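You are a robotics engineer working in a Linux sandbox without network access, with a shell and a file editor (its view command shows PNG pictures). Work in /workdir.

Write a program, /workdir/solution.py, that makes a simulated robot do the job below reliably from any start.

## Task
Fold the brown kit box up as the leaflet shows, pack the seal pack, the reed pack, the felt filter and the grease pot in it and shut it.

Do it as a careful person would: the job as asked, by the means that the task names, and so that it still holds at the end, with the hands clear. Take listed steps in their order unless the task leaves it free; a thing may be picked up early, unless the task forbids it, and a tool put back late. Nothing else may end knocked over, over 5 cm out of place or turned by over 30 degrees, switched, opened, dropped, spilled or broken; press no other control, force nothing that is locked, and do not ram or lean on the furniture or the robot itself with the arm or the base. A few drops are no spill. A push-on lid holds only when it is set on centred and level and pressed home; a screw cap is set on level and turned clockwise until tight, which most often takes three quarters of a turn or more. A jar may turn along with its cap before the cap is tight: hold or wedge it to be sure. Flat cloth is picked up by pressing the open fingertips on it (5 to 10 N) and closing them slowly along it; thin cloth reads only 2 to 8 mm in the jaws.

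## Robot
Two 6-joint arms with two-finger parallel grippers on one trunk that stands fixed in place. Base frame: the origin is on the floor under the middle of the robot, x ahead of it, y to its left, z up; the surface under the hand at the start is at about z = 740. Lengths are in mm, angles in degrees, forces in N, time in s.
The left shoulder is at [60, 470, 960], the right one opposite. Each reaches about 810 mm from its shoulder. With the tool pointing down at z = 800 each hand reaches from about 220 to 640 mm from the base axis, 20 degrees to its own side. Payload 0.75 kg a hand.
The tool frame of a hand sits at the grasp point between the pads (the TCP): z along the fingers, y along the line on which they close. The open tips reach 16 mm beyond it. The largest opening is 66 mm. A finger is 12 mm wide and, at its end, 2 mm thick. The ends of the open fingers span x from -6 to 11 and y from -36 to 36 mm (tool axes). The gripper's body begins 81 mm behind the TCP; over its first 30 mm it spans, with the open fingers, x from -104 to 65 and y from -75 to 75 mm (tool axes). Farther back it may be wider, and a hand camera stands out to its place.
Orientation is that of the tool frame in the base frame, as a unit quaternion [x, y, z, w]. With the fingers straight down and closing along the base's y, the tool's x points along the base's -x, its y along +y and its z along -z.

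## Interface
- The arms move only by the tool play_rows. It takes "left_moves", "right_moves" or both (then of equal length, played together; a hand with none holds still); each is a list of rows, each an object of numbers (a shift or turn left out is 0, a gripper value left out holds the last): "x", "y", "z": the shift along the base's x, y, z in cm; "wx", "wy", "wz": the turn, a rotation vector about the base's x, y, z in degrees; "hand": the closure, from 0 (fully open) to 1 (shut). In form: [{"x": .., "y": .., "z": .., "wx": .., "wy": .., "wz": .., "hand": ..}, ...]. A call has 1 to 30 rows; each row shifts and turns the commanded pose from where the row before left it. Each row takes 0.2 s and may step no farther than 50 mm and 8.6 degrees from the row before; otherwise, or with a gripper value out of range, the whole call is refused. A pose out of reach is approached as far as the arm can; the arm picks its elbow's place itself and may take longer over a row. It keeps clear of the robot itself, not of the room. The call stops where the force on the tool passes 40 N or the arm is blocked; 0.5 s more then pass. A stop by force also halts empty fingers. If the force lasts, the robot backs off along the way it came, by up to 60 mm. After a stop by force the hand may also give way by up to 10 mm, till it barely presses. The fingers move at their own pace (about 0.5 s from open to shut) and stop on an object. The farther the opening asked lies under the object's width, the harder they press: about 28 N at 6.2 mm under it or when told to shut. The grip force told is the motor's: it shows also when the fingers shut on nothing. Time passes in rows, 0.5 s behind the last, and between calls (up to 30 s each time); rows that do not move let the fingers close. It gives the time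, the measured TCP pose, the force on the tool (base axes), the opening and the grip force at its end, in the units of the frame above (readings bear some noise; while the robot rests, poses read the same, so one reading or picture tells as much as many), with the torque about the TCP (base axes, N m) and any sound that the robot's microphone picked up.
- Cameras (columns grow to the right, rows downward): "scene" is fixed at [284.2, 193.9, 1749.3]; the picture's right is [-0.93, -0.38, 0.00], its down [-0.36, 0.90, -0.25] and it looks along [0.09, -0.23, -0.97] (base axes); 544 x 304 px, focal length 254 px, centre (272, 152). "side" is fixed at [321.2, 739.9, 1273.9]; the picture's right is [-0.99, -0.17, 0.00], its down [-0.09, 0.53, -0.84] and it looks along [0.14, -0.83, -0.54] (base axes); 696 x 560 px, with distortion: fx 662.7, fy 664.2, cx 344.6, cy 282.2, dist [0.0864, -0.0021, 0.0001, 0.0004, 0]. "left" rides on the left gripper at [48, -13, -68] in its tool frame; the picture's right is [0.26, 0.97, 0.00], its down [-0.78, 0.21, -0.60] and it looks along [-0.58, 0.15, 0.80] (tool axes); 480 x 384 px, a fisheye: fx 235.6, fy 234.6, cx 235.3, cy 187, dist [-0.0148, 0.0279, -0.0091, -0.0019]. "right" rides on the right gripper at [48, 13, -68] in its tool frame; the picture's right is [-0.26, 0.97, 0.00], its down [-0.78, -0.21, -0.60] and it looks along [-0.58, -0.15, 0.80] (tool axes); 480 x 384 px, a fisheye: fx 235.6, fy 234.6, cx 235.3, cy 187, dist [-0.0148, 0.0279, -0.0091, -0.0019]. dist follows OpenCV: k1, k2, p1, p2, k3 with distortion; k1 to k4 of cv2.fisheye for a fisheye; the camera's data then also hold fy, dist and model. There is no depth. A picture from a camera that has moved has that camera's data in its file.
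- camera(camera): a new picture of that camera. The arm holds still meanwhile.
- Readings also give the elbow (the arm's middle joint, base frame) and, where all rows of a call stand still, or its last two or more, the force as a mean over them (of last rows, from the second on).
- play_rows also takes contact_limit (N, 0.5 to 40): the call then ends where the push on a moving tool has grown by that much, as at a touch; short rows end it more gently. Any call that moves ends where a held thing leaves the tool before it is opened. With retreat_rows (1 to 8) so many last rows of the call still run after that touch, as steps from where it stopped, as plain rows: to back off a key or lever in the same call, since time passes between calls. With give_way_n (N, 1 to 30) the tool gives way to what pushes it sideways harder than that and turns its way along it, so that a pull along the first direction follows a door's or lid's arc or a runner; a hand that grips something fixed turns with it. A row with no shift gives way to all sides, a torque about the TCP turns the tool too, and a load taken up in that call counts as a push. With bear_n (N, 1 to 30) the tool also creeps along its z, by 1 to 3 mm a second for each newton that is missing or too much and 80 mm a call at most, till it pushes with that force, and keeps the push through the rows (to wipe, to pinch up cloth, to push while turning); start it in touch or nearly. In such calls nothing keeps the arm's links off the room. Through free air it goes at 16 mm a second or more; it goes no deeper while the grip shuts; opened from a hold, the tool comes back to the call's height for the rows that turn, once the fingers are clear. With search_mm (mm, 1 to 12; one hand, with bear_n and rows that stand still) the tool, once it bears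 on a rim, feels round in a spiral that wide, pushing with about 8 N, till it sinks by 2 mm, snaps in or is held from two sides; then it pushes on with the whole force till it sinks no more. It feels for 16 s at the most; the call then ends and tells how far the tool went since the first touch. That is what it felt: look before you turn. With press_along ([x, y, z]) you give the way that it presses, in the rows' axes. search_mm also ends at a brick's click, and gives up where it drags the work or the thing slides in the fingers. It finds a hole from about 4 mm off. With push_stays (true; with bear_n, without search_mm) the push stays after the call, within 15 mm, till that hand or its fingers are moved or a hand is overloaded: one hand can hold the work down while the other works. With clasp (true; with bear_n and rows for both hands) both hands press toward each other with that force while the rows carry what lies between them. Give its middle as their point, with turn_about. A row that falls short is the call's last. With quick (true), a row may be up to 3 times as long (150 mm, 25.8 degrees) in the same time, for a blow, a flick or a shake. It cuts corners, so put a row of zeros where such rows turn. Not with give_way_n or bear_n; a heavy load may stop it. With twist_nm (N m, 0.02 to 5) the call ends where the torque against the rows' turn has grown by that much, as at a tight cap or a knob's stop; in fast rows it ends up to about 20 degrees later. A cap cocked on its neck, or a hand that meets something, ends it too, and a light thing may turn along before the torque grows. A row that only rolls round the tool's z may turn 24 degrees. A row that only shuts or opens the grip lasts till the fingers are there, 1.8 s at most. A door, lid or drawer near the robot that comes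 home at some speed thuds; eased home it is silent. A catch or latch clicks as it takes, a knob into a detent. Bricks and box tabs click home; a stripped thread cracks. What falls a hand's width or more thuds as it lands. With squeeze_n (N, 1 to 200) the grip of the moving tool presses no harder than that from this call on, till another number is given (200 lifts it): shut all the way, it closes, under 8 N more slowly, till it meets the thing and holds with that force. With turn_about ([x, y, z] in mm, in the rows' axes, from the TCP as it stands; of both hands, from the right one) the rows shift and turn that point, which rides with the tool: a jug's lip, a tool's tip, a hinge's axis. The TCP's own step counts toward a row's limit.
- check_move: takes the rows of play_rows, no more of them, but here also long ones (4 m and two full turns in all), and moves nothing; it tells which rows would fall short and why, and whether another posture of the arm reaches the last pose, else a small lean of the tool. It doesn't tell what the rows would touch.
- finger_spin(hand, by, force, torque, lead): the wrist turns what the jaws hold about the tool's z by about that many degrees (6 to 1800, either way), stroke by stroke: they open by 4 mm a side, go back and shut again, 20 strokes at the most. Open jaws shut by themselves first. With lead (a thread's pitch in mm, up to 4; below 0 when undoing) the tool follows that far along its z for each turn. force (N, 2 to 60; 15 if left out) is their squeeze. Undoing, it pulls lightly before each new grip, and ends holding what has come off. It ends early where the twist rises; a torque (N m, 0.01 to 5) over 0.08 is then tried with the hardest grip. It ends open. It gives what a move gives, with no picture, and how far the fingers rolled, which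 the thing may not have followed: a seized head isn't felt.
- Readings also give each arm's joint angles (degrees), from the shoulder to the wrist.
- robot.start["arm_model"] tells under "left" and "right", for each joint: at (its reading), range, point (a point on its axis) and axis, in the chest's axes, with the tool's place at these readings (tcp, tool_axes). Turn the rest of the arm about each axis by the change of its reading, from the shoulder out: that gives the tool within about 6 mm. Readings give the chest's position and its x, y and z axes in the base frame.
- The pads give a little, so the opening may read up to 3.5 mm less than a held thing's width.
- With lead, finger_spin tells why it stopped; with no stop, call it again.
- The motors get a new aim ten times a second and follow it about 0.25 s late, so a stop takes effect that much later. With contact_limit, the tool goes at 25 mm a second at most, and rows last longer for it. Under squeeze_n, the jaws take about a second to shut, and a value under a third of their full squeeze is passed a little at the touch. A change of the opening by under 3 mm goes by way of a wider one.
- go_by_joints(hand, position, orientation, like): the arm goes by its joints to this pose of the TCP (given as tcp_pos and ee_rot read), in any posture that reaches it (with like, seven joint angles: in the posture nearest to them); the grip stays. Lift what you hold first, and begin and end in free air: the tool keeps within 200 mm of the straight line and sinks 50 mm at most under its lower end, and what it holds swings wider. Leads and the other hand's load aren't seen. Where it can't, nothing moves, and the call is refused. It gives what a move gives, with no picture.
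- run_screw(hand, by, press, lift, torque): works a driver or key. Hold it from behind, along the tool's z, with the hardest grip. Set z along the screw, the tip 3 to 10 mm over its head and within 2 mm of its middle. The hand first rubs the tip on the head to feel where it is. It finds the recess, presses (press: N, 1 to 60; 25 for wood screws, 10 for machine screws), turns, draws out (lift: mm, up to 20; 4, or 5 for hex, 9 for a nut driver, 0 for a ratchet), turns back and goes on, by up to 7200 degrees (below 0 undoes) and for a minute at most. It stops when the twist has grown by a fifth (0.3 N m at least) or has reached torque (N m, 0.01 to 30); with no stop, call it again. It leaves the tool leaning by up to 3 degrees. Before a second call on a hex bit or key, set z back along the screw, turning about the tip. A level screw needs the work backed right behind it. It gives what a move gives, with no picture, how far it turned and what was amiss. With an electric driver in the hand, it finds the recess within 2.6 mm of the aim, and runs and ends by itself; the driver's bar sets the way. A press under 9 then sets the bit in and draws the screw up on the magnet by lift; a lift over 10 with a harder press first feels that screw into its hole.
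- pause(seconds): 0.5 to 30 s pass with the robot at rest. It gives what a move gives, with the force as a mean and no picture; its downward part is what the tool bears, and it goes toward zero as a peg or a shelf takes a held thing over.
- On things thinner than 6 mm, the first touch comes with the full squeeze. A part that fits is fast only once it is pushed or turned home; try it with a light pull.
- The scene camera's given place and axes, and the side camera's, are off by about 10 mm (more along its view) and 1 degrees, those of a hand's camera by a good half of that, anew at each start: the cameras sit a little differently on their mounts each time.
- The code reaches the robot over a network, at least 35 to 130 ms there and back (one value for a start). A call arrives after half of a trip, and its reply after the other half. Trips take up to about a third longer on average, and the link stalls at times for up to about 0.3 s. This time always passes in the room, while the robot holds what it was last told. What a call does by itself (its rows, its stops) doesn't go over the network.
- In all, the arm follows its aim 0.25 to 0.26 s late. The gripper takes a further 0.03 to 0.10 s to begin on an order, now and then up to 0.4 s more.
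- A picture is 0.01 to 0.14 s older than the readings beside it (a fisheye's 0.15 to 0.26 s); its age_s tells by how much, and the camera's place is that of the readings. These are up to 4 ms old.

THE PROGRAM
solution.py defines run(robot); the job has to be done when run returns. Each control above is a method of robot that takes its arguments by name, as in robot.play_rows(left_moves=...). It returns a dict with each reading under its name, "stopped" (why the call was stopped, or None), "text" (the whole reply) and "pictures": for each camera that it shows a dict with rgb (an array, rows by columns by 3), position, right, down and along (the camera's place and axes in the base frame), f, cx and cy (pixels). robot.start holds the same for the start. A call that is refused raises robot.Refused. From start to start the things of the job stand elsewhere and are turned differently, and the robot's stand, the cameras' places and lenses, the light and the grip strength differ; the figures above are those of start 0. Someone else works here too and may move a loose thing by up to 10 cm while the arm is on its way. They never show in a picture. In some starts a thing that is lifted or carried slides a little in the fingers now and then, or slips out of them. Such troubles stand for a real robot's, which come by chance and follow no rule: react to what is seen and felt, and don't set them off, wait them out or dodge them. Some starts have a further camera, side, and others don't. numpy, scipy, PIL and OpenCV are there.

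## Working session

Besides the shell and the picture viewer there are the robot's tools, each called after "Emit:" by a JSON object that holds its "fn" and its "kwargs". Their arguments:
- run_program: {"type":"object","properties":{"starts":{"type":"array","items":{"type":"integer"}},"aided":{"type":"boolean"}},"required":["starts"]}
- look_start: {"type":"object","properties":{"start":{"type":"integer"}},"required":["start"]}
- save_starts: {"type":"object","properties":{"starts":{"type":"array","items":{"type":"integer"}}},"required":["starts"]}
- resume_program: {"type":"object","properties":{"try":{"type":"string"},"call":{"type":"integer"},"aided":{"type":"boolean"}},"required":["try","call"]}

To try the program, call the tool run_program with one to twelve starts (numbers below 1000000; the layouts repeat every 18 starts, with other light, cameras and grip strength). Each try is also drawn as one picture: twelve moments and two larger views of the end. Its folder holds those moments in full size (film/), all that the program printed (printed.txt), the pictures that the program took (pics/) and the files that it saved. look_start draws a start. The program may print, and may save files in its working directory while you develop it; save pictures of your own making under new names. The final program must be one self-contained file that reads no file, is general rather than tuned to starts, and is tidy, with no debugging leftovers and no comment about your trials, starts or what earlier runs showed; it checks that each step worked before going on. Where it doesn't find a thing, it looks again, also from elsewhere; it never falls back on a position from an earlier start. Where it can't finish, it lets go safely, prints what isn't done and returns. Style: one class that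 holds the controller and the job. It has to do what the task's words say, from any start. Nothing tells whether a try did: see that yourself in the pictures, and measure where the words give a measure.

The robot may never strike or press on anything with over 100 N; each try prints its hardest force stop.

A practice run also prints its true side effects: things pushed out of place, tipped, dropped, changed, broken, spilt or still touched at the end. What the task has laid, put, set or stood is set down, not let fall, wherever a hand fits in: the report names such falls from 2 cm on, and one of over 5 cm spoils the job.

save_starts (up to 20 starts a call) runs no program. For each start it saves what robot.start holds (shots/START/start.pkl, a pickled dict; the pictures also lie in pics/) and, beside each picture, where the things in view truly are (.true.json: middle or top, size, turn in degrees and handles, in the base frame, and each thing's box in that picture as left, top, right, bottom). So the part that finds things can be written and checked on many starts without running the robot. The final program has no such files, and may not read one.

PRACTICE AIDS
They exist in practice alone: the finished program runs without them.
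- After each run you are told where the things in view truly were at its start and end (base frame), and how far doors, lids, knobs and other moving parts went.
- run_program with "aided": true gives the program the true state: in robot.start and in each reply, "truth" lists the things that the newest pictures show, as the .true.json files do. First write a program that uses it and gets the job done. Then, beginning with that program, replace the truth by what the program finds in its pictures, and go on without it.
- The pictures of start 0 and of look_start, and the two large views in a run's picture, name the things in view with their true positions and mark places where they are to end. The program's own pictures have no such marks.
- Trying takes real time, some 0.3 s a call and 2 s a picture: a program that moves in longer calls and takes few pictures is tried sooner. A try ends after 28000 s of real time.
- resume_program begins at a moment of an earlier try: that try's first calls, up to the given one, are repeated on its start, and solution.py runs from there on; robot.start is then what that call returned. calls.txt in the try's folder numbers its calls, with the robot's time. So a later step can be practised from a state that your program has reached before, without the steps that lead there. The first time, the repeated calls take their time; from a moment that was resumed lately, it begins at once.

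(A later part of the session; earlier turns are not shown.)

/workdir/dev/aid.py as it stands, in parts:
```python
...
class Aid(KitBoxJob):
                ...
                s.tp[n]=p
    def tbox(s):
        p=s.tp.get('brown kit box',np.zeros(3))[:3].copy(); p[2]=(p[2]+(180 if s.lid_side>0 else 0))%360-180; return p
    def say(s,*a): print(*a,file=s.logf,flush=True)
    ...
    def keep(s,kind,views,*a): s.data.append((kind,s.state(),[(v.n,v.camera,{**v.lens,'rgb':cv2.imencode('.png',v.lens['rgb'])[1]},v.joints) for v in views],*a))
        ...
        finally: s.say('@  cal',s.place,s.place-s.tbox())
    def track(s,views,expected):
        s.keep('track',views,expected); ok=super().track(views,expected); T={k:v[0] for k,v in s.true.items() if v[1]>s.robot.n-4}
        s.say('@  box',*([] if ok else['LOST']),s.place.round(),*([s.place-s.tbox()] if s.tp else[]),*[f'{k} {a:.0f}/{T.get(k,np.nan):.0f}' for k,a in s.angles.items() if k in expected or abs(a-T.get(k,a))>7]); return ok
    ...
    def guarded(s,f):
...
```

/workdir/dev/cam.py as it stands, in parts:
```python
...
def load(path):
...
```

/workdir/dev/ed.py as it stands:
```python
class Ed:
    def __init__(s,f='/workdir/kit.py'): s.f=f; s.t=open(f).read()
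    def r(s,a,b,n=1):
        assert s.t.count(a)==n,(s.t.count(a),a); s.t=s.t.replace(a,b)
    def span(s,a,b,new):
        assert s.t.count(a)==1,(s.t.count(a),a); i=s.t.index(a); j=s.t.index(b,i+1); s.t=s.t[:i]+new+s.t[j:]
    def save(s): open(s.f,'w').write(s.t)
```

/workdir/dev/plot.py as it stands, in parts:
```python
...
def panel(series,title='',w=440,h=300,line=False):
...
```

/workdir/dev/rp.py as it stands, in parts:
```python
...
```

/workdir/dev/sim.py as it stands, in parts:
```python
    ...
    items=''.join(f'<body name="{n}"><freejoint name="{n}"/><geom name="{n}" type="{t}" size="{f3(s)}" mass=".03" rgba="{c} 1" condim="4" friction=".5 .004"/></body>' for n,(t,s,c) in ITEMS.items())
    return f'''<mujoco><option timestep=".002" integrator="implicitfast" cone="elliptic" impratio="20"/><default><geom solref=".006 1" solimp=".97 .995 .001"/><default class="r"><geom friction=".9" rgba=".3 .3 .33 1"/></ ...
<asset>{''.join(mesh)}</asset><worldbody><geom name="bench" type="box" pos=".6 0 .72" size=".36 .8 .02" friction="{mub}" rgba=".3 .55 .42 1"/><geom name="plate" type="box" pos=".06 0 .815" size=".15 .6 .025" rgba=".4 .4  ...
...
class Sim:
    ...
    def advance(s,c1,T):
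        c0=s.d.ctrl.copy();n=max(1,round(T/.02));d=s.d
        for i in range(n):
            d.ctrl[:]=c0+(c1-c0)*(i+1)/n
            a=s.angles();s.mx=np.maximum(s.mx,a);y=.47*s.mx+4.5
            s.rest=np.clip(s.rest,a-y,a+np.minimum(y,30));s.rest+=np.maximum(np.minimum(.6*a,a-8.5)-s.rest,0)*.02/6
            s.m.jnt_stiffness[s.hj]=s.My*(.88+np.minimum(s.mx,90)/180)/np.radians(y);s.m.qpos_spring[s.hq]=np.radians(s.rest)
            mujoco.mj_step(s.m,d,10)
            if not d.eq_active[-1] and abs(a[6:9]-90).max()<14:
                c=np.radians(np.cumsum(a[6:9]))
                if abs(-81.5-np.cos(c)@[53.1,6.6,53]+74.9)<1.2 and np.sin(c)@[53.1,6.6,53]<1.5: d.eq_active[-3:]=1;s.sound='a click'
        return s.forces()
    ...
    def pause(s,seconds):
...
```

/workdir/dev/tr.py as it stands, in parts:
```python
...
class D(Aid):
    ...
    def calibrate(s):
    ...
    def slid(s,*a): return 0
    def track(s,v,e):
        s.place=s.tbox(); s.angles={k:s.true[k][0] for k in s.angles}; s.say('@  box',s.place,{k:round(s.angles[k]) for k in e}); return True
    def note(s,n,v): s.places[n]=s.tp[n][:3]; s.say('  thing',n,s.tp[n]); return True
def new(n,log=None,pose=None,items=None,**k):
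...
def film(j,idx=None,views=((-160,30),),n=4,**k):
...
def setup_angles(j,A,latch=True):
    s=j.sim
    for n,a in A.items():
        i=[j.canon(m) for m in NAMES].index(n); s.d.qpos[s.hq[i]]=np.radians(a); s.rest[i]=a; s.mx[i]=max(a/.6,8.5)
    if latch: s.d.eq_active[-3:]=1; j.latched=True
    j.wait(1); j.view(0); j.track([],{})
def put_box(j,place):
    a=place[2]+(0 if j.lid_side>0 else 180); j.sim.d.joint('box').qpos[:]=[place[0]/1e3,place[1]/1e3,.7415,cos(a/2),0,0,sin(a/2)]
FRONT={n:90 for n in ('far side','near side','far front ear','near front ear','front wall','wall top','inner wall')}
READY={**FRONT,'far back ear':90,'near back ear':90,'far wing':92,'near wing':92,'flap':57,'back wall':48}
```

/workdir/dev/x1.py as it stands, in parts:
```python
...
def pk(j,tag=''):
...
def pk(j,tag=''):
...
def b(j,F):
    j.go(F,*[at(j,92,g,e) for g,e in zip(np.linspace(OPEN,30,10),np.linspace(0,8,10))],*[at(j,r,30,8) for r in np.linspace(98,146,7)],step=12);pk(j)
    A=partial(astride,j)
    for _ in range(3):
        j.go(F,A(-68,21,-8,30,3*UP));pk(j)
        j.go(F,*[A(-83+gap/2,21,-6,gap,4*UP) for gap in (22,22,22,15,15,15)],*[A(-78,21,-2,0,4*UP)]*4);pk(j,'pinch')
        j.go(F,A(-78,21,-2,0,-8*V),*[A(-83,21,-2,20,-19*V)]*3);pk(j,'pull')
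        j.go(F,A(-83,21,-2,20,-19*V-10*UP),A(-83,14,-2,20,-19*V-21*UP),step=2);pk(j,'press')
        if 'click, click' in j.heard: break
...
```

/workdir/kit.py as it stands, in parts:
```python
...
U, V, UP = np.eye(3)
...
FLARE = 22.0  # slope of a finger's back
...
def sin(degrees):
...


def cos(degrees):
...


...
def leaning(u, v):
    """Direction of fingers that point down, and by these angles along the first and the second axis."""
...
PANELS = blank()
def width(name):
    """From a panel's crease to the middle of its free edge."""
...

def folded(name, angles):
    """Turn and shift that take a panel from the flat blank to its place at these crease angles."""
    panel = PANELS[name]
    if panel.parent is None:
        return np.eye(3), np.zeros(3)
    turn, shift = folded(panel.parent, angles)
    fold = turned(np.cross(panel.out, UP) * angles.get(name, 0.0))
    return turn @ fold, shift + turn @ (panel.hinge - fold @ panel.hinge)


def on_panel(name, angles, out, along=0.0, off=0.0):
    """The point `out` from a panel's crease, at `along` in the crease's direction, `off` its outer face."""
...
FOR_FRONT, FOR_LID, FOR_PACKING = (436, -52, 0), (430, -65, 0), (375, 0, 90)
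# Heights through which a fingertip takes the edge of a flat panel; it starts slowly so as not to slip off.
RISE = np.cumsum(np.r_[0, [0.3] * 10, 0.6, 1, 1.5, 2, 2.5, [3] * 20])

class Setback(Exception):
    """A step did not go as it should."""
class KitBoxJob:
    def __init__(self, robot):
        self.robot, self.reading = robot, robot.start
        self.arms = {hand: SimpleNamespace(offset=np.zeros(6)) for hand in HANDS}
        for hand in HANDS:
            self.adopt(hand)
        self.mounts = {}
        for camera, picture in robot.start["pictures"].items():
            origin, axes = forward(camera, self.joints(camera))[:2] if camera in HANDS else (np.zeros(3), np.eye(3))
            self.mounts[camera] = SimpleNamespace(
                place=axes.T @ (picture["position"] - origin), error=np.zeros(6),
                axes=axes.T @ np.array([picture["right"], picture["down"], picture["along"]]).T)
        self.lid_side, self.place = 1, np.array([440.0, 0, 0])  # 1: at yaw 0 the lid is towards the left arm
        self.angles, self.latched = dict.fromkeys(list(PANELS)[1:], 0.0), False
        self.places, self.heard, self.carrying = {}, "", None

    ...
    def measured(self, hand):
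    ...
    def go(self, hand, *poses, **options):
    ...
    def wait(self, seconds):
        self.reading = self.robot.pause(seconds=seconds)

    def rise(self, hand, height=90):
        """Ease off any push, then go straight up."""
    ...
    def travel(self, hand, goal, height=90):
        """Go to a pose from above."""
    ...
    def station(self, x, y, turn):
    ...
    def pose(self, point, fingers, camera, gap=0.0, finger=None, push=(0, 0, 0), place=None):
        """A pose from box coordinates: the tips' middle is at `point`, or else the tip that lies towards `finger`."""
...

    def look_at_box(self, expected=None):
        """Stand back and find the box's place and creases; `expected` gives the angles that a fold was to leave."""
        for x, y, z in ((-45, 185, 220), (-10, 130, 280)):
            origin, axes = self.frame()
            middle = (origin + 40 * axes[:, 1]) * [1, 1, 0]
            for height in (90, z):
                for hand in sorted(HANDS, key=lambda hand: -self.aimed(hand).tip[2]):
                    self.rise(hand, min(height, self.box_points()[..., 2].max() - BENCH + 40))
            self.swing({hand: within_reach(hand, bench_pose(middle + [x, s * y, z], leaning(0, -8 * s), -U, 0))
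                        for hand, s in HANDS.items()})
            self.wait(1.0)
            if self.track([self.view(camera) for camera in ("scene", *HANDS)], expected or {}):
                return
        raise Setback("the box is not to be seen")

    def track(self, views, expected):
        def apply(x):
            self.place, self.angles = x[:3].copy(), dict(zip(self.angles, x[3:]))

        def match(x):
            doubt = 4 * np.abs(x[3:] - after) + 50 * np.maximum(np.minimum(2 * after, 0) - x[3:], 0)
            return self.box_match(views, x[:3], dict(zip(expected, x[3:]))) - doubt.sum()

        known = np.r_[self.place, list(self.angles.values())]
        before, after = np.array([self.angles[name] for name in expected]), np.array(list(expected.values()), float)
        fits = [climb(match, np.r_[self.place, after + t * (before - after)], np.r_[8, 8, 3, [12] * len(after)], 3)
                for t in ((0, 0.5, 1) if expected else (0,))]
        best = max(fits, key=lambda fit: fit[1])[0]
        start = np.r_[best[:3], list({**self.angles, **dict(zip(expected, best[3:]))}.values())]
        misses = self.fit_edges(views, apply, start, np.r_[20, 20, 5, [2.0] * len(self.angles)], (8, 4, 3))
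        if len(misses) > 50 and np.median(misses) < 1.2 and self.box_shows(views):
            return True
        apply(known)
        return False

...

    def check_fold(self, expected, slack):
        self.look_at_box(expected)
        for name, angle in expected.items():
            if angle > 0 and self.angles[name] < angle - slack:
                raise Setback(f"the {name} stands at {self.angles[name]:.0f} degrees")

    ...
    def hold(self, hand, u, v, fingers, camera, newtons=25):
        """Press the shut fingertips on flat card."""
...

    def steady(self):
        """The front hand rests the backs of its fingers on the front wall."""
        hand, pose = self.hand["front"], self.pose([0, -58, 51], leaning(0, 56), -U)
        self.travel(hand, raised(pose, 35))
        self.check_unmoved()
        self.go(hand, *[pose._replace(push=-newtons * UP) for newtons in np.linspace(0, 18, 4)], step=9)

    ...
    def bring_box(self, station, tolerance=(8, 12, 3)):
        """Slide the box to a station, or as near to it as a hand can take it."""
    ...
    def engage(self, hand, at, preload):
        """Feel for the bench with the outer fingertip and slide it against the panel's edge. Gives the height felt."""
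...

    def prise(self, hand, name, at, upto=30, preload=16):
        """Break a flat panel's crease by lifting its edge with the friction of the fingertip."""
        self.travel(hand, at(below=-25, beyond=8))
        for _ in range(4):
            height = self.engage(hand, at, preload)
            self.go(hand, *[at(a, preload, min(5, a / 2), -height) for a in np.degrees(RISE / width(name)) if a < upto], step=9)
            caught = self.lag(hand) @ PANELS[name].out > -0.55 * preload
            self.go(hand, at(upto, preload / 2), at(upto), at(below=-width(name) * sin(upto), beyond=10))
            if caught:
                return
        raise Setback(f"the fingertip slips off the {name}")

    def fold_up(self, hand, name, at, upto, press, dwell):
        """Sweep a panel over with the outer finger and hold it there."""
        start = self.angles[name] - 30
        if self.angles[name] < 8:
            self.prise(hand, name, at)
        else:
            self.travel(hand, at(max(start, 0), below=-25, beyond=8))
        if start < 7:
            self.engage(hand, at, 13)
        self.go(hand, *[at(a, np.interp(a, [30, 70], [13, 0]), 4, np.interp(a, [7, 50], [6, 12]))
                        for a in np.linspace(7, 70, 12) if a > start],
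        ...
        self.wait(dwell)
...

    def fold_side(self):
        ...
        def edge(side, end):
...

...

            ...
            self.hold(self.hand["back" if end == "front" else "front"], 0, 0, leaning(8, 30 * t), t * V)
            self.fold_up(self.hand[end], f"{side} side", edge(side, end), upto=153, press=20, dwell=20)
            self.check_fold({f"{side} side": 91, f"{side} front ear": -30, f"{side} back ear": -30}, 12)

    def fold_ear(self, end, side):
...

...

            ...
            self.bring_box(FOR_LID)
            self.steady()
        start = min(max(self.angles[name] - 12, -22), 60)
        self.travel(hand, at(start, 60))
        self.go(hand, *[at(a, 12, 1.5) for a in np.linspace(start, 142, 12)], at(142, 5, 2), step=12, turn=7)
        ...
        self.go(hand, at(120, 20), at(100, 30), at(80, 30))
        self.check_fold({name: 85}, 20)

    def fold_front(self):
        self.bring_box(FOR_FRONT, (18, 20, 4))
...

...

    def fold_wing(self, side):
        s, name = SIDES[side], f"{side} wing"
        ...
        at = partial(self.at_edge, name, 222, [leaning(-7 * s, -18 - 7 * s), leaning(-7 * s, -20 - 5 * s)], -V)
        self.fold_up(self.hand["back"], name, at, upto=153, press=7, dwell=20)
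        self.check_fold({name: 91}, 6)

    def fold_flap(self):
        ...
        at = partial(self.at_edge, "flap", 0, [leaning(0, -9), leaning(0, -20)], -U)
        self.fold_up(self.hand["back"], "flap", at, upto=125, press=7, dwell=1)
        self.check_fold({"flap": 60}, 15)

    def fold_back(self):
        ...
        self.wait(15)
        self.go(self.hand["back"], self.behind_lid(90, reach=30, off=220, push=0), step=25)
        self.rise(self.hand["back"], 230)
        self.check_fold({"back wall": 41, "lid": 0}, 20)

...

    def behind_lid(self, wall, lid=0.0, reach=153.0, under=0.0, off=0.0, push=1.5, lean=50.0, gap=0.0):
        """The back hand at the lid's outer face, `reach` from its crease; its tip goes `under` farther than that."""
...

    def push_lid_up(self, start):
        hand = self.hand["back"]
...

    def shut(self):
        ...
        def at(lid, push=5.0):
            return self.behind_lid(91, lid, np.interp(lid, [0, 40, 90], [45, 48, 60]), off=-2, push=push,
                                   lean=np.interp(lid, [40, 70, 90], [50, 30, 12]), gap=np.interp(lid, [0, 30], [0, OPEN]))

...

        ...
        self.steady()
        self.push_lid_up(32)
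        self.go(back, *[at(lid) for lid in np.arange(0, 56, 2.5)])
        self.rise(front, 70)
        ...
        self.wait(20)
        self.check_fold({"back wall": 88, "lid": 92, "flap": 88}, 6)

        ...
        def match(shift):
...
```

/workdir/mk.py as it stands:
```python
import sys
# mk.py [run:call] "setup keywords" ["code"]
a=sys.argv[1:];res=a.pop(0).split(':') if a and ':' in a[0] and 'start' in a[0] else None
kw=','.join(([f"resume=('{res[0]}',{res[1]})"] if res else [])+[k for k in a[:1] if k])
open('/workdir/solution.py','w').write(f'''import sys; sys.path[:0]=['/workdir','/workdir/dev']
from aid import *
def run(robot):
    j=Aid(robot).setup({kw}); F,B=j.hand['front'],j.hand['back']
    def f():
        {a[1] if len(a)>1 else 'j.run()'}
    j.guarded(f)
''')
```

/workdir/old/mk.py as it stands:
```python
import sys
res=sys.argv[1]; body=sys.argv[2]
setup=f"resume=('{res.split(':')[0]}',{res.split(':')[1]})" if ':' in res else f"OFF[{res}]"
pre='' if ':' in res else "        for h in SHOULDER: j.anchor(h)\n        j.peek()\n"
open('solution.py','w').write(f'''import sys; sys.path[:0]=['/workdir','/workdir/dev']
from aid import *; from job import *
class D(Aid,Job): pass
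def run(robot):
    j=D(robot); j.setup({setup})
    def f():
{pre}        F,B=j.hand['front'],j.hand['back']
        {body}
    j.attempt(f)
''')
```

Emit:
{"fn": "resume_program", "kwargs": {"try": "052_start29", "call": 215, "aided": true}}

```text
start 29: the program ran to its end; ended at 541 s after 21 calls; force stops 0; side effects: kit box is still touched; picture: runs/057_start29/film.png
truly, at the start (base frame, mm): brown kit box middle [434.0, -36.0, 741.0], turned -4.0 degrees; seal pack middle [582.0, 464.0, 750.0], turned 66.0 degrees; brown kit box inside top [434.0, -34.0, 743.0], turned -4.0 degrees; reed pack middle [444.0, 372.0, 749.0], turned -78.0 degrees; felt filter middle [494.0, -325.0, 750.0], turned -32.0 degrees; grease pot middle [707.0, -245.0, 750.0], turned -163.0 degrees; brown kit box left front ear middle [308.0, -134.0, 741.0], turned to -0.0 degrees (shut 90.0, open 0.0); brown kit box left side middle [316.0, -27.0, 741.0], turned to 0.0 degrees (shut 90.0, open 0.0); brown kit box front wall middle [425.0, -144.0, 741.0], turned to -0.0 degrees (shut 90.0, open 0.0); brown kit box wall top middle [423.0, -174.0, 741.0], turned to -0.0 degrees (shut 90.0, open 0.0); brown kit box inner wall middle [421.0, -203.0, 741.0], turned to -0.0 degrees (shut 90.0, open 0.0); brown kit box left lid wing middle [343.0, 186.0, 741.0], turned to 0.0 degrees (shut 90.0, open 0.0); brown kit box left back ear middle [324.0, 81.0, 741.0], turned to 0.0 degrees (shut 90.0, open 0.0); brown kit box right front ear middle [543.0, -152.0, 741.0], turned to -0.0 degrees (shut 90.0, open 0.0); brown kit box back wall middle [442.0, 72.0, 741.0], turned to -0.0 degrees (shut 90.0, open 0.0); brown kit box right side middle [551.0, -45.0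, 741.0], turned to 0.0 degrees (shut 90.0, open 0.0)
truly, at the end (base frame, mm): brown kit box middle [451.0, -47.0, 741.0], turned 0.0 degrees; seal pack middle [582.0, 464.0, 750.0], turned 66.0 degrees; brown kit box inside top [451.0, -46.0, 743.0], turned 0.0 degrees; reed pack middle [477.0, 464.0, 749.0], turned -78.0 degrees; felt filter middle [494.0, -325.0, 750.0], turned -32.0 degrees; grease pot middle [588.0, -376.0, 750.0], turned -133.0 degrees; brown kit box front wall middle [450.0, -129.0, 768.0], turned to 89.7 degrees (shut 90.0, open 0.0); brown kit box inner wall middle [450.0, -122.0, 770.0], turned to 103.0 degrees (shut 90.0, open 0.0); brown kit box wall top middle [450.0, -126.0, 795.0], turned to 76.0 degrees (shut 90.0, open 0.0); brown kit box back wall middle [452.0, 61.0, 741.0], turned to 0.2 degrees (shut 90.0, open 0.0); brown kit box left front ear middle [388.0, -125.0, 768.0], turned to 89.6 degrees (shut 90.0, open 0.0); brown kit box right front ear middle [512.0, -126.0, 768.0], turned to 89.6 degrees (shut 90.0, open 0.0); brown kit box right side middle [542.0, -48.0, 768.0], turned to 90.4 degrees (shut 90.0, open 0.0); brown kit box left side middle [360.0, -47.0, 768.0], turned to 90.4 degrees (shut 90.0, open 0.0); brown kit box left back ear middle [347.0, 58.0, 768.0], turned to -27.0 degrees (shut 90.0, open 0.0); brown kit box right back ear middle [562.0, 53.0, 768.0], turned to -39.6 degrees (shut 90.0, open 0.0)
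truly, parts that move: brown kit box left front ear turns from 90 (shut) to 0 (open) degrees: -0 at the start, -0 to 90 on the way, 89.6 at the end; brown kit box left side turns from 90 (shut) to 0 (open) degrees: 0 at the start, 0 to 90.5 on the way, 90.4 at the end; brown kit box front wall turns from 90 (shut) to 0 (open) degrees: -0 at the start, -0 to 90.5 on the way, 89.7 at the end; brown kit box wall top turns from 90 (shut) to 0 (open) degrees: -0 at the start, -0 to 97.9 on the way, 76 at the end; brown kit box inner wall turns from 90 (shut) to 0 (open) degrees: -0 at the start, -0 to 111 on the way, 103 at the end; brown kit box left lid wing turns from 90 (shut) to 0 (open) degrees: 0 at the start, 0 to 0 on the way, 0 at the end; brown kit box left back ear turns from 90 (shut) to 0 (open) degrees: 0 at the start, -27 to 0 on the way, -27 at the end; brown kit box right front ear turns from 90 (shut) to 0 (open) degrees: -0 at the start, -0 to 90 on the way, 89.6 at the end
```

```bash
cd /workdir; ./R
```

```text
#218 - F [-1 -68 24] e [-0.8 2.2 -0.6] f [-5 -3 5] g31.5
#219 - F [-0 -78 23] e [-0.4 0.2 1.9] f [3 4 -5] g8.3
 >> pinch [452 -47 0] [90.3 69.9 110.1] tab [-75.3 2 ] hold [1 0 21]
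 >> wait [452 -47 0] [90.2 69.9 110.1] tab [-75.3 2 ] hold [1 -0 22]
#223 - F [-1 -78 7] e [-0.7 -0.4 -5.5] f [11 10 -8] g8.2
 >> pinch [452 -47 0] [90.2 69.1 111 ] tab [-75.4 2.1] hold [0 1 23]
#225 - F [-2 -78 5] e [-1.7 -0.1 -5.8] f [11 11 3] g8.7
 >> light [451 -47 0] [89.9 71 109.1] tab [-75.4 2 ] hold [2 -2 21]
 >> wait 0 [451 -47 0] [89.9 73 107.2] tab [-75.4 1.7] hold [2 -0 22]
 >> wait 0 [451 -47 0] [89.9 73.5 106.7] tab [-75.4 1.7] hold [2 -1 21]
 >> wait 0 [451 -47 0] [89.8 73.8 106.4] tab [-75.4 1.7] hold [3 -1 21]
#233 - F [-2 -79 7] e [-1.8 -0.9 -4.5] f [11 10 -3] g20.2
 >> open [451 -47 0] [89.7 75.3 103.7] tab [-74.2 1.5] hold [2 1 21]
 >> wait 0 [451 -47 0] [89.7 76 103 ] tab [-74.1 1.4] hold [1 -0 23]
@ end 236 541.3 1
```

```bash
cd /workdir; python3 - <<'E'
import sys; sys.path[:0]=['/workdir/dev']
from rp import *
S=pickle.load(open('runs/052_start23/snaps.pkl','rb'));k=min(n for n in S if n>254);print(k,[S[k]['true'][n] for n in('front wall','wall top','inner wall')])
E
cat >> dev/x1.py <<'E'
def p(j,F):
    for lean,along,pre,dz in((10,0,14,0),(6,0,14,0),(10,0,18,0),(7,12,16,0),(7,-12,16,0),(10,0,14,0),(3,0,16,0)):
        at=partial(j.at_edge,'inner wall',0,[leaning(along,lean)],-U);j.say('--',lean,along,pre)
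        h=j.engage(F,at,pre);A=np.degrees(RISE/52.3)
        for lo,hi in((0,5),(5,12)):
            j.go(F,*[at(a,pre,min(5,a/2),-h) for a in A if lo<=a<hi],step=9);pk(j)
        j.go(F,at(8,pre/2),at(8),at(below=-12,beyond=10))
E
python3 mk.py 052_start23:231 "" "import x1; x1.p(j,F)"
```

```text
255 [(0.9, 254), (-0.6, 254), (-0.5, 254)]
```

Emit:
{"fn": "resume_program", "kwargs": {"try": "052_start23", "call": 231, "aided": true}}

```text
start 23: the program ran to its end; ended at 590 s after 49 calls; force stops 1, the hardest at 40 N; side effects: kit box is still touched; picture: runs/058_start23/film.png
truly, at the start (base frame, mm): brown kit box middle [411.0, -28.0, 741.0], turned -20.0 degrees; seal pack middle [407.0, 456.0, 750.0], turned -9.0 degrees; brown kit box inside top [412.0, -26.0, 743.0], turned -20.0 degrees; reed pack middle [360.0, 333.0, 749.0], turned 130.0 degrees; felt filter middle [503.0, -375.0, 750.0], turned -106.0 degrees; grease pot middle [436.0, -301.0, 750.0], turned 111.0 degrees; brown kit box left back ear middle [338.0, 114.0, 741.0], turned to 0.0 degrees (shut 90.0, open 0.0); brown kit box left lid wing middle [385.0, 211.0, 741.0], turned to 0.0 degrees (shut 90.0, open 0.0); brown kit box left side middle [300.0, 14.0, 741.0], turned to 0.0 degrees (shut 90.0, open 0.0); brown kit box back wall middle [449.0, 74.0, 741.0], turned to -0.0 degrees (shut 90.0, open 0.0); brown kit box lid middle [485.0, 170.0, 741.0], turned to 0.0 degrees (shut 90.0, open 0.0); brown kit box wall top middle [363.0, -157.0, 741.0], turned to -0.0 degrees (shut 90.0, open 0.0); brown kit box inner wall middle [352.0, -185.0, 741.0], turned to -0.0 degrees (shut 90.0, open 0.0); brown kit box front wall middle [373.0, -129.0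, 741.0], turned to -0.0 degrees (shut 90.0, open 0.0); brown kit box left front ear middle [263.0, -87.0, 741.0], turned to -0.0 degrees (shut 90.0, open 0.0); brown kit box lid flap middle [519.0, 262.0, 741.0], turned to 0.0 degrees (shut 90.0, open 0.0)
truly, at the end (base frame, mm): brown kit box middle [455.0, -48.0, 741.0], turned 0.0 degrees; seal pack middle [407.0, 456.0, 750.0], turned -9.0 degrees; brown kit box inside top [455.0, -46.0, 743.0], turned 0.0 degrees; reed pack middle [332.0, 371.0, 749.0], turned 130.0 degrees; felt filter middle [503.0, -375.0, 750.0], turned -106.0 degrees; grease pot middle [344.0, -335.0, 750.0], turned 110.0 degrees; brown kit box inner wall middle [455.0, -216.0, 742.0], turned to 0.4 degrees (shut 90.0, open 0.0); brown kit box wall top middle [455.0, -186.0, 742.0], turned to 0.3 degrees (shut 90.0, open 0.0); brown kit box back wall middle [455.0, 60.0, 741.0], turned to 0.2 degrees (shut 90.0, open 0.0); brown kit box front wall middle [455.0, -156.0, 742.0], turned to 0.2 degrees (shut 90.0, open 0.0); brown kit box left front ear middle [390.0, -129.0, 770.0], turned to 85.2 degrees (shut 90.0, open 0.0); brown kit box left side middle [361.0, -48.0, 768.0], turned to 85.9 degrees (shut 90.0, open 0.0); brown kit box left back ear middle [349.0, 57.0, 767.0], turned to -23.6 degrees (shut 90.0, open 0.0); brown kit box right side middle [548.0, -48.0, 768.0], turned to 86.4 degrees (shut 90.0, open 0.0); brown kit box right front ear middle [519.0, -129.0, 770.0], turned to 85.1 degrees (shut 90.0, open 0.0); brown kit box right back ear middle [566.0, 53.0, 767.0], turned to -39.4 degrees (shut 90.0, open 0.0)
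truly, parts that move: brown kit box left back ear turns from 90 (shut) to 0 (open) degrees: 0 at the start, -46.8 to 0.2 on the way, -23.6 at the end; brown kit box left lid wing turns from 90 (shut) to 0 (open) degrees: 0 at the start, 0 to 0.3 on the way, 0.2 at the end; brown kit box left side turns from 90 (shut) to 0 (open) degrees: 0 at the start, 0 to 151.4 on the way, 85.9 at the end; brown kit box back wall turns from 90 (shut) to 0 (open) degrees: -0 at the start, -0.2 to 0.2 on the way, 0.2 at the end; brown kit box lid turns from 90 (shut) to 0 (open) degrees: 0 at the start, -0.1 to 0.1 on the way, -0.1 at the end; brown kit box wall top turns from 90 (shut) to 0 (open) degrees: -0 at the start, -0.2 to 7.9 on the way, 0.3 at the end; brown kit box inner wall turns from 90 (shut) to 0 (open) degrees: -0 at the start, -0 to 8 on the way, 0.4 at the end; brown kit box front wall turns from 90 (shut) to 0 (open) degrees: -0 at the start, -0 to 3.3 on the way, 0.2 at the end
```

```bash
cd /workdir; ./R '>>|--| - F' | sed 's/hold.*//; s/ g6.*//'
```

```text
-- 10 0 14
#234 - F [0 -159 9] e [0.2 2.2 -0.4] f [2 -12 -8]
 >> [451 -51 -1] [1.2 -0.2 -0 ] tab [-196 3.7] 
#236 - F [1 -158 20] e [1 2.6 3.7] f [1 -13 -5]
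 >> [451 -50 -1] [2.3 4.7 4.5] tab [-194.8 15.4] 
#238 - F [-0 -169 19] e [-0.4 1.9 0.6] f [9 5 -5]
-- 6 0 14
#241 - F [1 -157 12] e [1 3.4 1.9] f [0 -11 -6]
 >> [451 -50 -1] [0.8 2.1 2.2] tab [-195.8 7.4] 
#243 - F [2 -155 22] e [2 4.7 5.5] f [4 -10 -4]
 >> [451 -50 -1] [0.3 7.9 8 ] tab [-193.8 18 ] 
#245 - F [1 -170 17] e [1 0.9 0.1] f [8 5 -5]
-- 10 0 18
#248 - F [-1 -158 11] e [-0.6 3.4 1.1] f [-3 -16 -7]
 >> [452 -50 -1] [2.3 0.9 1 ] tab [-195.8 8 ] 
#250 - F [1 -156 21] e [0.8 4.3 4.6] f [-1 -13 -4]
 >> [452 -49 -1] [2.2 6.5 6.3] tab [-194 18.7] 
#252 - F [-0 -170 20] e [-0.2 1.2 1.1] f [8 5 -4]
-- 7 12 16
#255 - F [-0 -157 11] e [-0.5 3.7 1.6] f [-1 -13 -7]
 >> [453 -49 -1] [2.4 0.8 0.9] tab [-195.8 8 ] 
#257 - F [0 -157 19] e [0.4 3.5 2.2] f [-3 -14 -6]
 >> [453 -49 -1] [2.8 4.5 4.2] tab [-194.8 15.9] 
#259 - F [1 -169 18] e [0.9 1.9 1.4] f [7 5 -6]
-- 7 -12 16
#262 - F [-1 -156 11] e [-0.6 4.6 1.7] f [-1 -15 -6]
 >> [453 -49 -1] [2.1 1.6 1.2] tab [-195.8 8.6] 
#264 - F [1 -155 21] e [1.3 5.3 4.4] f [2 -11 -5]
 >> [454 -49 0] [2.5 6.4 6.2] tab [-194 19.1] 
#266 - F [-0 -169 18] e [-0 1.5 0.9] f [11 6 -4]
-- 10 0 14
#269 - F [-1 -156 11] e [-1 4.9 1.4] f [1 -10 -6]
 >> [454 -48 0] [2.5 1 1 ] tab [-195.8 8.5] 
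#271 - F [-0 -155 20] e [-0 5 3.2] f [-2 -12 -5]
 >> [454 -48 0] [3.3 4.7 4.3] tab [-194.6 17.1] 
#273 - F [1 -169 20] e [0.6 2.4 1.1] f [9 6 -6]
-- 3 0 16
#276 - F [-0 -156 9] e [-0.5 4.9 0.8] f [-2 -13 -7]
 >> [454 -48 0] [2 1.3 1 ] tab [-195.8 7.8] 
#278 - F [-3 -139 24] e [-2.5 20.3 9.7] f [0 0 -5]
 >> [455 -48 0] [0.2 0.3 0.4] tab [-196 2.6] 
#280 - F [1 -170 15] e [1.2 0.3 0.2] f [10 7 -5]
```

```bash
cd /workdir; ./T 052 23 112 119 | tail -7; grep -m1 'stopped in row' runs/052_start23/log.txt | cut -c1-400; cat > dev/fmax.py <<'E'
import sys,glob,re,pickle,numpy as np; sys.path[:0]=['/workdir','/workdir/dev']
D={}
for f in sorted(glob.glob(f'/workdir/runs/{sys.argv[1]}/log.txt')):
    S=pickle.load(open(f[:-7]+'snaps.pkl','rb'));st=0
    for l in open(f):
        m=re.match(r'@(\d+) #',l)
        if m: st=int(m[1])
        m=re.match(r'#(\d+) (\S+) ([FB])',l)
        if m and int(m[1]) in S:
            s=S[int(m[1])];H=dict(zip('BF',['left','right'][::s['lid_side']]))
            for e,h in H.items(): D.setdefault((st,m[2],'own' if e==m[3] else 'other'),[]).append(np.linalg.norm(s['reading'][h+'_wrist_force']))
for k,v in sorted(D.items()):
    if max(v)>float(sys.argv[2]): print(*k,*np.sort(v)[::-1][:8].round().astype(int))
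E
python3 dev/fmax.py '052*' 27
```

```text
#117 engage:848 F [121 -36 7] e [1.6 2.5 1.7] f [-4 -7 8] g65.6
#118 engage:850 F [112 -38 6] e [0.1 0.5 0 ] f [21 8 0] g65.9
 range right [31.5 43 83.4 38.5 33.5 122.2] [32 46.5 84.7 40.7 35 125.2]
#119 prise:859 F [106 -40 20] e [0 0 0] f [-3 -5 1] g65.9
 ** ['FORCE left row 20
@ at fold_side:899 fold_up:870 prise:859 go:567 move:564 play:549 # 119
@ PRINT Trying to fold up one side: a move was stopped: FORCE left row 20
  ** ['stopped in row 20 (left hand): the force on the tool passed its limit at 40 N (the readings are from after the stop); the commanded pose is now the measured one']
2 engage:850 own 29 27 26 25 24 23 23 22
2 fold_up:875 own 28 25 24 24 23 23 21 20
2 prise:859 own 29 23 22 19 19 16 15 14
3 engage:850 own 31 28 26 25 25 23 23 23
3 fold_up:875 own 31 28 25 24 22 22 22 21
3 prise:859 own 28 28 27 26 25 17 16 15
6 engage:850 own 35 30 25 23 22 22 22 22
6 roll_front:965 own 35 33 27 13 12 12 12 12
6 roll_front:967 other 28 28 27 24 24 23 23 23
6 roll_front:970 own 29 28 28 28 28 28 28 28
6 roll_front:971 own 36 33 32 32 31 31 29 28
9 engage:850 own 30 29 26 22 17 17 17 15
9 prise:859 own 30 27 25 19 17
10 engage:850 own 28 26 25 24 24 24 23 21
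11 engage:850 own 28 26 24 23 21 20 20 20
11 hold:793 own 28 26 23 22 22
```

```bash
cd /workdir; cat > /tmp/e.py <<'E'
import sys; sys.path[:0]=['/workdir/dev']
from ed import *
e=Ed()
e.r('''def folded(name, angles):''','''def crease_angle(name, angles):
    """The inner wall's angle runs up to 180, and the wall top's crease takes the first part of it."""
    top = min(90, 0.85 * angles.get("inner wall", 0.0))
    return top if name == "wall top" else angles.get(name, 0.0) - top * (name == "inner wall")


def folded(name, angles):''')
e.r('np.cross(panel.out, UP) * angles.get(name, 0.0))','np.cross(panel.out, UP) * crease_angle(name, angles))')
e.r('RISE = np.cumsum(np.r_[0, [0.3] * 10, 0.6, 1, 1.5, 2, 2.5, [3] * 20])','RISE = 5.5 * (1.045 ** np.arange(60) - 1)')
e.r('''self.angles, self.latched = dict.fromkeys(list(PANELS)[1:], 0.0), False
''','''self.angles = {name: 0.0 for name in PANELS if name not in ("base", "wall top")}
        self.folding, self.latched = {}, False  # the angles that the fold in hand is to leave; whether the tabs are home
''')
e.r('''                step()
                return True''','''                step()
                self.folding = {}
                return True''')
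e.r('''    def look_at_box(self, expected=None):
        """Stand back and find the box's place and creases; `expected` gives the angles that a fold was to leave."""''','''    def look_at_box(self):
        """Stand back and find the box's place and the angles of its creases."""''')
e.r(', expected or {}):','):')
e.r('def track(self, views, expected):','def track(self, views):')
e.r('''        known = np.r_[self.place, list(self.angles.values())]
''','''        known, expected = np.r_[self.place, list(self.angles.values())], self.folding
''')
e.span('    def check_fold(','    # ----','''    def check_fold(self, slack):
        self.look_at_box()
        for name, angle in self.folding.items():
            if angle > 0 and self.angles[name] < angle - slack:
                raise Setback(f"the {name} stands at {self.angles[name]:.0f} degrees")

''')
e.r('''    def steady(self):''','''    def steady(self, newtons=18):''')
e.r('[pose._replace(push=-newtons * UP) for newtons in np.linspace(0, 18, 4)]','[pose._replace(push=-newtons * t * UP) for t in np.linspace(0, 1, 4)]')
e.r('def prise(self, hand, name, at, upto=30, preload=16):','def prise(self, hand, name, at, upto, preload=16):')
e.r('''        for _ in range(4):
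            height = self.engage''','''        for _ in range(3):
            height = self.engage''')
e.r('def fold_up(self, hand, name, at, upto, press, dwell):','def fold_up(self, hand, name, at, upto, press, dwell, prised=30):')
e.r('self.prise(hand, name, at)\n','self.prise(hand, name, at, prised)\n')
e.r('''            self.fold_up(self.hand[end], f"{side} side", edge(side, end), upto=153, press=20, dwell=20)
            self.check_fold({f"{side} side": 91, f"{side} front ear": -30, f"{side} back ear": -30}, 12)''','''            self.folding = {f"{side} side": 91, f"{side} front ear": -30, f"{side} back ear": -30}
            self.fold_up(self.hand[end], f"{side} side", edge(side, end), upto=153, press=20, dwell=20)
            self.check_fold(12)''')
e.r('''        start = min(max(self.angles[name] - 12, -22), 60)
''','''        self.folding, start = {name: 85}, np.clip(self.angles[name] - 12, -22, 60)
''')
e.r('self.check_fold({name: 85}, 20)','self.check_fold(20)')
e.span('    def fold_front(self):','    def fold_wing','''    def behind(self, name, angles, reach, under=0.0, off=0.0, push=1.5, inward=0.0, lean=50.0, gap=0.0):
        """The inner fingertip at a panel's outer face, `reach` from its crease and `under` farther along the finger's back."""
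        point, out = partial(on_panel, name, angles, reach), PANELS[name].out
        slope = max(sum(angles.values()), 90 - lean + FLARE)
        return self.pose(point() + off * out - under * (UP * sin(slope) + out * cos(slope)), leaning(0, -lean * out[1]), -U,
                         gap, -out, point(off=-push) - point() - inward * out)

    def fold_front(self):
        """Stand the front wall up, roll the inner wall over the ears and press its tabs into their slots."""
        if self.angles["front wall"] < 78 or self.angles["inner wall"] < 160:
            self.bring_box(FOR_FRONT, (18, 20, 4))
            if on_panel("inner wall", self.angles, width("inner wall"))[2] < 16:
                self.bend_inner_wall()
            self.hold(self.hand["back"], 0, 52, leaning(8, -33), -V, 20)
            self.folding, self.heard = {"front wall": 90, "inner wall": 178}, ""
            self.roll_front()
            self.hook_tabs()
            self.check_fold(18)
        for newtons in (22, 30):
            if self.heard.count("click") < 2:
                self.steady(newtons)
                self.wait(3)
                self.check_fold(18)
        if self.heard.count("click") < 2:
            raise Setback("the tabs did not click")
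        self.latched = True

    def bend_inner_wall(self):
        """Bend the inner wall up so far that the fingers get under it."""
        self.hold(self.hand["back"], 0, 52, leaning(8, -33), -V)
        self.folding = {"front wall": 0, "inner wall": 34}
        at = partial(self.at_edge, "inner wall", 0, [leaning(0, 9), leaning(0, 15)], -U)
        self.fold_up(self.hand["front"], "inner wall", at, upto=75, press=4, dwell=2, prised=45)
        self.check_fold(20)

    def roll_front(self):
        """The inner finger raises both walls and rolls the inner one over, while the outer finger keeps the front wall up."""
        def at(wall, roll, off=0.0):
            angles, edge = {"front wall": wall, "inner wall": roll}, width("inner wall")
            under, push, inward = (np.interp(roll, [0, 40, 90, 120, 150], values) for values in
                                   ([22, 25, 36, 30, 16], [2, 5, 11, 9, 5], [0, 0, 5, 8, 6]))
            under = min(under, np.interp(wall, [0, 30], [8, 40]))
            return self.behind("inner wall", angles, edge, under, off, max(2, push * wall / 88), inward,
                               lean=min(48, (180 - roll) * 0.44), gap=np.interp(wall, [25, 45], [0, 30]))

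        hand, wall, roll = self.hand["front"], np.clip(self.angles["front wall"], 0, 60), min(self.angles["inner wall"], 92)
        self.travel(hand, at(wall, roll, off=40))
        self.go(hand, *[at(a, roll) for a in np.linspace(wall, 88, 16)], *[at(88, a) for a in np.arange(roll, 92, 7)],
                *[at(88, a) for a in np.linspace(92, 146, 14)], step=10)

    def hook_tabs(self):
        """Pinch the two walls together and ease the grip, till the tabs have sunk into their slots and hold."""
        def at(v, z, gap, lift=0.0, lean=-2):
            return self.pose([0, v, z], leaning(0, lean), -U, gap, push=lift * UP)

        hand = self.hand["front"]
        self.go(hand, at(-68, 21, 30, 3, -8), *[at(-83 + gap / 2, 21, gap, 4, -6) for gap in (22, 22, 22, 15, 15, 15)])
        for z in (21, 13, 13, 13, 13, 13):
            self.go(hand, *[at(-78, z, 0, 4)] * 8, squeeze_n=200)
            self.go(hand, *[at(-78, z, 0, -14)] * 15, squeeze_n=9)
            self.go(hand, at(-78, z, 0), *[at(-76, z, 20)] * 3, *[at(-76, 11, 20)] * 6, *[at(-78, 12, 0)] * 6)
            if self.measured(hand).gap < 10:
                break
        self.go(hand, *[at(-78, 15, 36)] * 3, squeeze_n=200)

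''')
e.r('''        self.fold_up(self.hand["back"], name, at, upto=153, press=7, dwell=20)
        self.check_fold({name: 91}, 6)''','''        self.folding = {name: 91}
        self.fold_up(self.hand["back"], name, at, upto=153, press=7, dwell=20)
        self.check_fold(6)''')
e.r('''        self.fold_up(self.hand["back"], "flap", at, upto=125, press=7, dwell=1)
        self.check_fold({"flap": 60}, 15)''','''        self.folding = {"flap": 60}
        self.fold_up(self.hand["back"], "flap", at, upto=125, press=7, dwell=1)
        self.check_fold(15)''')
e.r('''        self.steady()
        if self.angles["back wall"] < 15:''','''        self.steady()
        self.folding = {"back wall": 41, "lid": 0}
        if self.angles["back wall"] < 15:''')
e.r('self.check_fold({"back wall": 41, "lid": 0}, 20)','self.check_fold(20)')
e.span('    def behind_lid(','    def push_lid_up','''    def behind_lid(self, wall, lid=0.0, reach=153.0, off=2.0, **options):
        return self.behind("lid", {"back wall": wall, "lid": lid}, reach, off=off, **options)

''')
e.r('reach=30, off=220','reach=30, off=222')
e.r('[45, 48, 60]), off=-2,','[45, 48, 60]), off=0,')
e.r('''        self.push_lid_up(32)
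''','''        self.folding = {"back wall": 88, "lid": 92, "flap": 88}
        self.push_lid_up(32)
''')
e.r('self.check_fold({"back wall": 88, "lid": 92, "flap": 88}, 6)','self.check_fold(6)')
e.r('''        self.reading = self.robot.pause(seconds=seconds)
''','''        self.reading = self.robot.pause(seconds=seconds)
        self.heard += self.reading["text"]
''')
e.save()
e=Ed('/workdir/dev/aid.py')
e.r('''    def track(s,views,expected):
        s.keep('track',views,expected); ok=super().track(views,expected);''','''    def track(s,views):
        expected=s.folding; s.keep('track',views,expected); ok=super().track(views);''')
e.r('''    def tbox(s):''','''        if s.true.get('inner wall',[0,-1])[1]==s.robot.n: s.true['inner wall']=(s.true['inner wall'][0]+s.true.get('wall top',[0])[0],s.robot.n)
    def tbox(s):''')
e.r('''    def track(''','''    def wait(s,t):
        super().wait(t)
        if 'click' in s.reading['text']: s.say('  ** click in wait')
    def track(''')
e.save()
e=Ed('/workdir/dev/tr.py')
e.r('''    def track(s,v,e):
        s.place''','''    def track(s,v):
        e=s.folding; s.place''')
e.r('j.track([],{})','j.track([])')
e.save()
E
python3 /tmp/e.py; sed -i "s/s.sound='a click'/s.sound='click, click'/" dev/sim.py; cat > /tmp/s2.py <<'E'
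import sys; sys.path[:0]=['/workdir/dev']
from tr import *
n=int(sys.argv[1]);j=new(n,items=[(495,500,0),(653,500,0),(459,-500,0),(387,-500,0)]);j.calibrate();put_box(j,j.station(*FOR_FRONT))
A={'far side':86,'near side':86,'far front ear':85,'near front ear':85}
if len(sys.argv)>2: A.update(zip(('front wall','wall top','inner wall'),map(float,sys.argv[2:5])))
setup_angles(j,A,False);j.frames=[];j.peeks=('roll_front','hook_tabs')
j.guarded(j.fold_front)
film(j,[i for i,f in enumerate(j.frames) if any(k in f[0] for k in('fold_up','roll','hook'))][:8],views=((180,5),),n=4)
E
python3 /tmp/s2.py 3 | grep -v 'rise\|travel\|look_at' | sed 's/  */ /g' | cut -c1-150 | head -50
```

```text
#3 home:632 B [-101. 470. 219.] e [-0.6 0. -0.6] f [1. 0. 5.] g66.0
#3 home:632 F [-101. -470. 219.] e [-0.6 0. -0.6] f [2. 0. 4.] g66.0
 thing seal pack [495. 500. 0. 10. 0.]
 thing reed pack [653. 500. 0. 9. 0.]
 thing felt filter [ 459. -500. 0. 10. 0.]
 thing grease pot [ 387. -500. 0. 10.5 0. ]
@ box [436. -52. 0.] {}
#10 hold:808 B [-1. 52. 5.] e [-0.9 0.4 0.3] f [-5. 6. 29.] g0.0
#13 engage:863 F [ -1. -169. 6.] e [-1.1 -0.5 -0.6] f [-2. -2. 18.] g66.0
#14 engage:865 F [ -1. -159. 6.] e [-1.2 1.7 0.5] f [ -7. -22. 13.] g66.2
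#18 engage:863 F [ -1. -169. 6.] e [-1.1 -0.5 -0.6] f [-1. -2. 18.] g66.0
#19 engage:865 F [ -3. -155. 6.] e [-2.8 6.4 1.1] f [ -7. -16. 11.] g66.1
#23 engage:863 F [ -1. -169. 6.] e [-1.1 -0.5 -0.6] f [-1. -2. 18.] g66.0
#24 engage:865 F [ -4. -150. 7.] e [-4.3 11.3 2.1] f [ -7. -12. 11.] g66.1
@ CRASH Traceback (most recent call last):
 File "/workdir/dev/aid.py", line 88, in guarded
 try: f()
 ~^^
 File "/workdir/kit.py", line 953, in fold_front
 self.bend_inner_wall()
 ~~~~~~~~~~~~~~~~~~~~^^
 File "/workdir/kit.py", line 973, in bend_inner_wall
 ~~~~~~~~~~~~^^^^^^^^^^^^^^^^^^^^^^^^^^^^^^^^^^^^^^^^^^^^^^^^^^^^^^^^^^^^^^^^^^^^^^^^^^^^
 File "/workdir/kit.py", line 885, in fold_up
 ~~~~~~~~~~^^^^^^^^^^^^^^^^^^^^^^^^
 raise Setback(f"the fingertip slips off the {name}")
kit.Setback: the fingertip slips off the inner wall

@ end 27 72.30000000001277 7Traceback (most recent call last):
  File "/tmp/s2.py", line 8, in <module>
    film(j,[i for i,f in enumerate(j.frames) if any(k in f[0] for k in('fold_up','roll','hook'))][:8],views=((180,5),),n=4)
    ~~~~^^^^^^^^^^^^^^^^^^^^^^^^^^^^^^^^^^^^^^^^^^^^^^^^^^^^^^^^^^^^^^^^^^^^^^^^^^^^^^^^^^^^^^^^^^^^^^^^^^^^^^^^^^^^^^^^^^^
  File "/workdir/dev/tr.py", line 22, in film
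    j.sim.d.qpos[:]=q0;grid(ims,n,'/workdir/tmp/a.png')
                       ~~~~^^^^^^^^^^^^^^^^^^^^^^^^^^^^
  File "/workdir/dev/plot.py", line 19, in grid
    H=max(i.shape[0] for i in ims);W=max(i.shape[1] for i in ims)
ValueError: max() iterable argument is empty
```

```bash
cd /workdir; sed -i 's/impratio="20"/impratio="20" noslip_iterations="4"/' dev/sim.py; f(){ python3 /tmp/s2.py $@ 2>&1| grep -v 'rise:6\|travel\|look_at\|thing\|home' | sed 's/  */ /g; s/\. / /g; s/\[ /[/g' | cut -c1-130 | head -40; }; f 3; echo; f 3 47 63 58 | grep -v '^#'
```

```text
@ box [436 -52 0.] {}
#10 hold:808 B [-1 52 5.] e [-0.9 0.4 0.3] f [-5 6 29.] g0.0
#13 engage:863 F [-1 -169 6.] e [-1.1 -0.5 -0.6] f [-4 -3 22.] g66.0
#14 engage:865 F [-1 -159 6.] e [-1.2 1.7 0.5] f [-8 -22 14.] g66.2
#16 prise:874 F [1 -142 48.] e [0.9 4 1.8] f [2 -13 2.] g66.1
#17 prise:876 F [0 -171 44.] e [0.4 -0.3 0.8] f [7 6 -8.] g66.0
#18 engage:863 F [-1 -169 6.] e [-1.1 -0.5 -0.6] f [-3 -2 23.] g66.0
#19 engage:865 F [-3 -154 6.] e [-3.3 7 1.1] f [-8 -13 11.] g66.1
#20 fold_up:890 F [-1 -119 58.] e [-0.8 1.9 4 ] f [-5 -7 -0.] g66.1
#22 fold_up:894 F [-0 -164 81.] e [-0.4 -0.9 0.5] f [4 3 -6.] g66.0
@ box [437.8 -51.5 0.3] {'front wall': 5, 'inner wall': 28}
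#34 hold:808 B [-1 53 5.] e [-1.3 0.7 -0.3] f [-4 6 21.] g0.0
 range right [7.3 31.9 86.4 16.7 39.3 -48.6] [37.6 40.1 111.6 73.5 51.9 26.4]
#38 roll_front:988 F [3 -55 63.] e [0 0 0.] f [-5 -6 13.] g27.9
 ** ["the force on the tool passed its limit {'left': array([0.9, 0.5, 14.8]), 'right': array([-11.8, -6.9, 35.4])}"]
@ CRASH 88, 16)], *[at(88, a) for a in np.arange(roll, 92, 7)],
 ~~~~~~~^^^^^^^^^^^^^^^^^^^^^^^^^^^^^^^^^^^^^^^^^^^^^^^^^^^^^^^^^^^^^^^^^^^^^^^^^^^^^^^^^^^^^^^^^^^^^^^^^^^^^^^
 *[at(88, a) for a in np.linspace(92, 146, 14)], step=10)
 ^^^^^^^^^^^^^^^^^^^^^^^^^^^^^^^^^^^^^^^^^^^^^^^^^^^^^^^^
 File "/workdir/kit.py", line 581, in go
 self.move({hand: poses}, **options)
 ~~~~~~~~~^^^^^^^^^^^^^^^^^^^^^^^^^^
 File "/workdir/kit.py", line 578, in move
 self.play(tracks, **options)
 ~~~~~~~~~^^^^^^^^^^^^^^^^^^^
 File "/workdir/dev/aid.py", line 48, in play
 try: super().play(tracks,**o)
 ~~~~~~~~~~~~^^^^^^^^^^^^
 File "/workdir/kit.py", line 563, in play
 raise Setback(f"a move was stopped: {stopped}")
kit.Setback: a move was stopped: the force on the tool passed its limit {'left': array([0.9, 0.5, 14.8]), 'right': array([-11.8, -

@ end 38 88.39999999997305 12

@ box [436 -52 0.] {}
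 range right [19.9 31.3 87.1 16.8 38.8 -26.4] [37.7 39.7 108.2 59.8 45.1 26.7]
 ** ["the force on the tool passed its limit {'left': array([-1.5, 3.4, 17.7]), 'right': array([-21.3, -29 , 33.9])}"]
@ CRASH 88, 16)], *[at(88, a) for a in np.arange(roll, 92, 7)],
 ~~~~~~~^^^^^^^^^^^^^^^^^^^^^^^^^^^^^^^^^^^^^^^^^^^^^^^^^^^^^^^^^^^^^^^^^^^^^^^^^^^^^^^^^^^^^^^^^^^^^^^^^^^^^^^
 *[at(88, a) for a in np.linspace(92, 146, 14)], step=10)
 ^^^^^^^^^^^^^^^^^^^^^^^^^^^^^^^^^^^^^^^^^^^^^^^^^^^^^^^^
 File "/workdir/kit.py", line 581, in go
 self.move({hand: poses}, **options)
 ~~~~~~~~~^^^^^^^^^^^^^^^^^^^^^^^^^^
 File "/workdir/kit.py", line 578, in move
 self.play(tracks, **options)
 ~~~~~~~~~^^^^^^^^^^^^^^^^^^^
 File "/workdir/dev/aid.py", line 48, in play
 try: super().play(tracks,**o)
 ~~~~~~~~~~~~^^^^^^^^^^^^
 File "/workdir/kit.py", line 563, in play
 raise Setback(f"a move was stopped: {stopped}")
kit.Setback: a move was stopped: the force on the tool passed its limit {'left': array([-1.5, 3.4, 17.7]), 'right': array([-21.3, 

@ end 13 28.599999999994896 6
```

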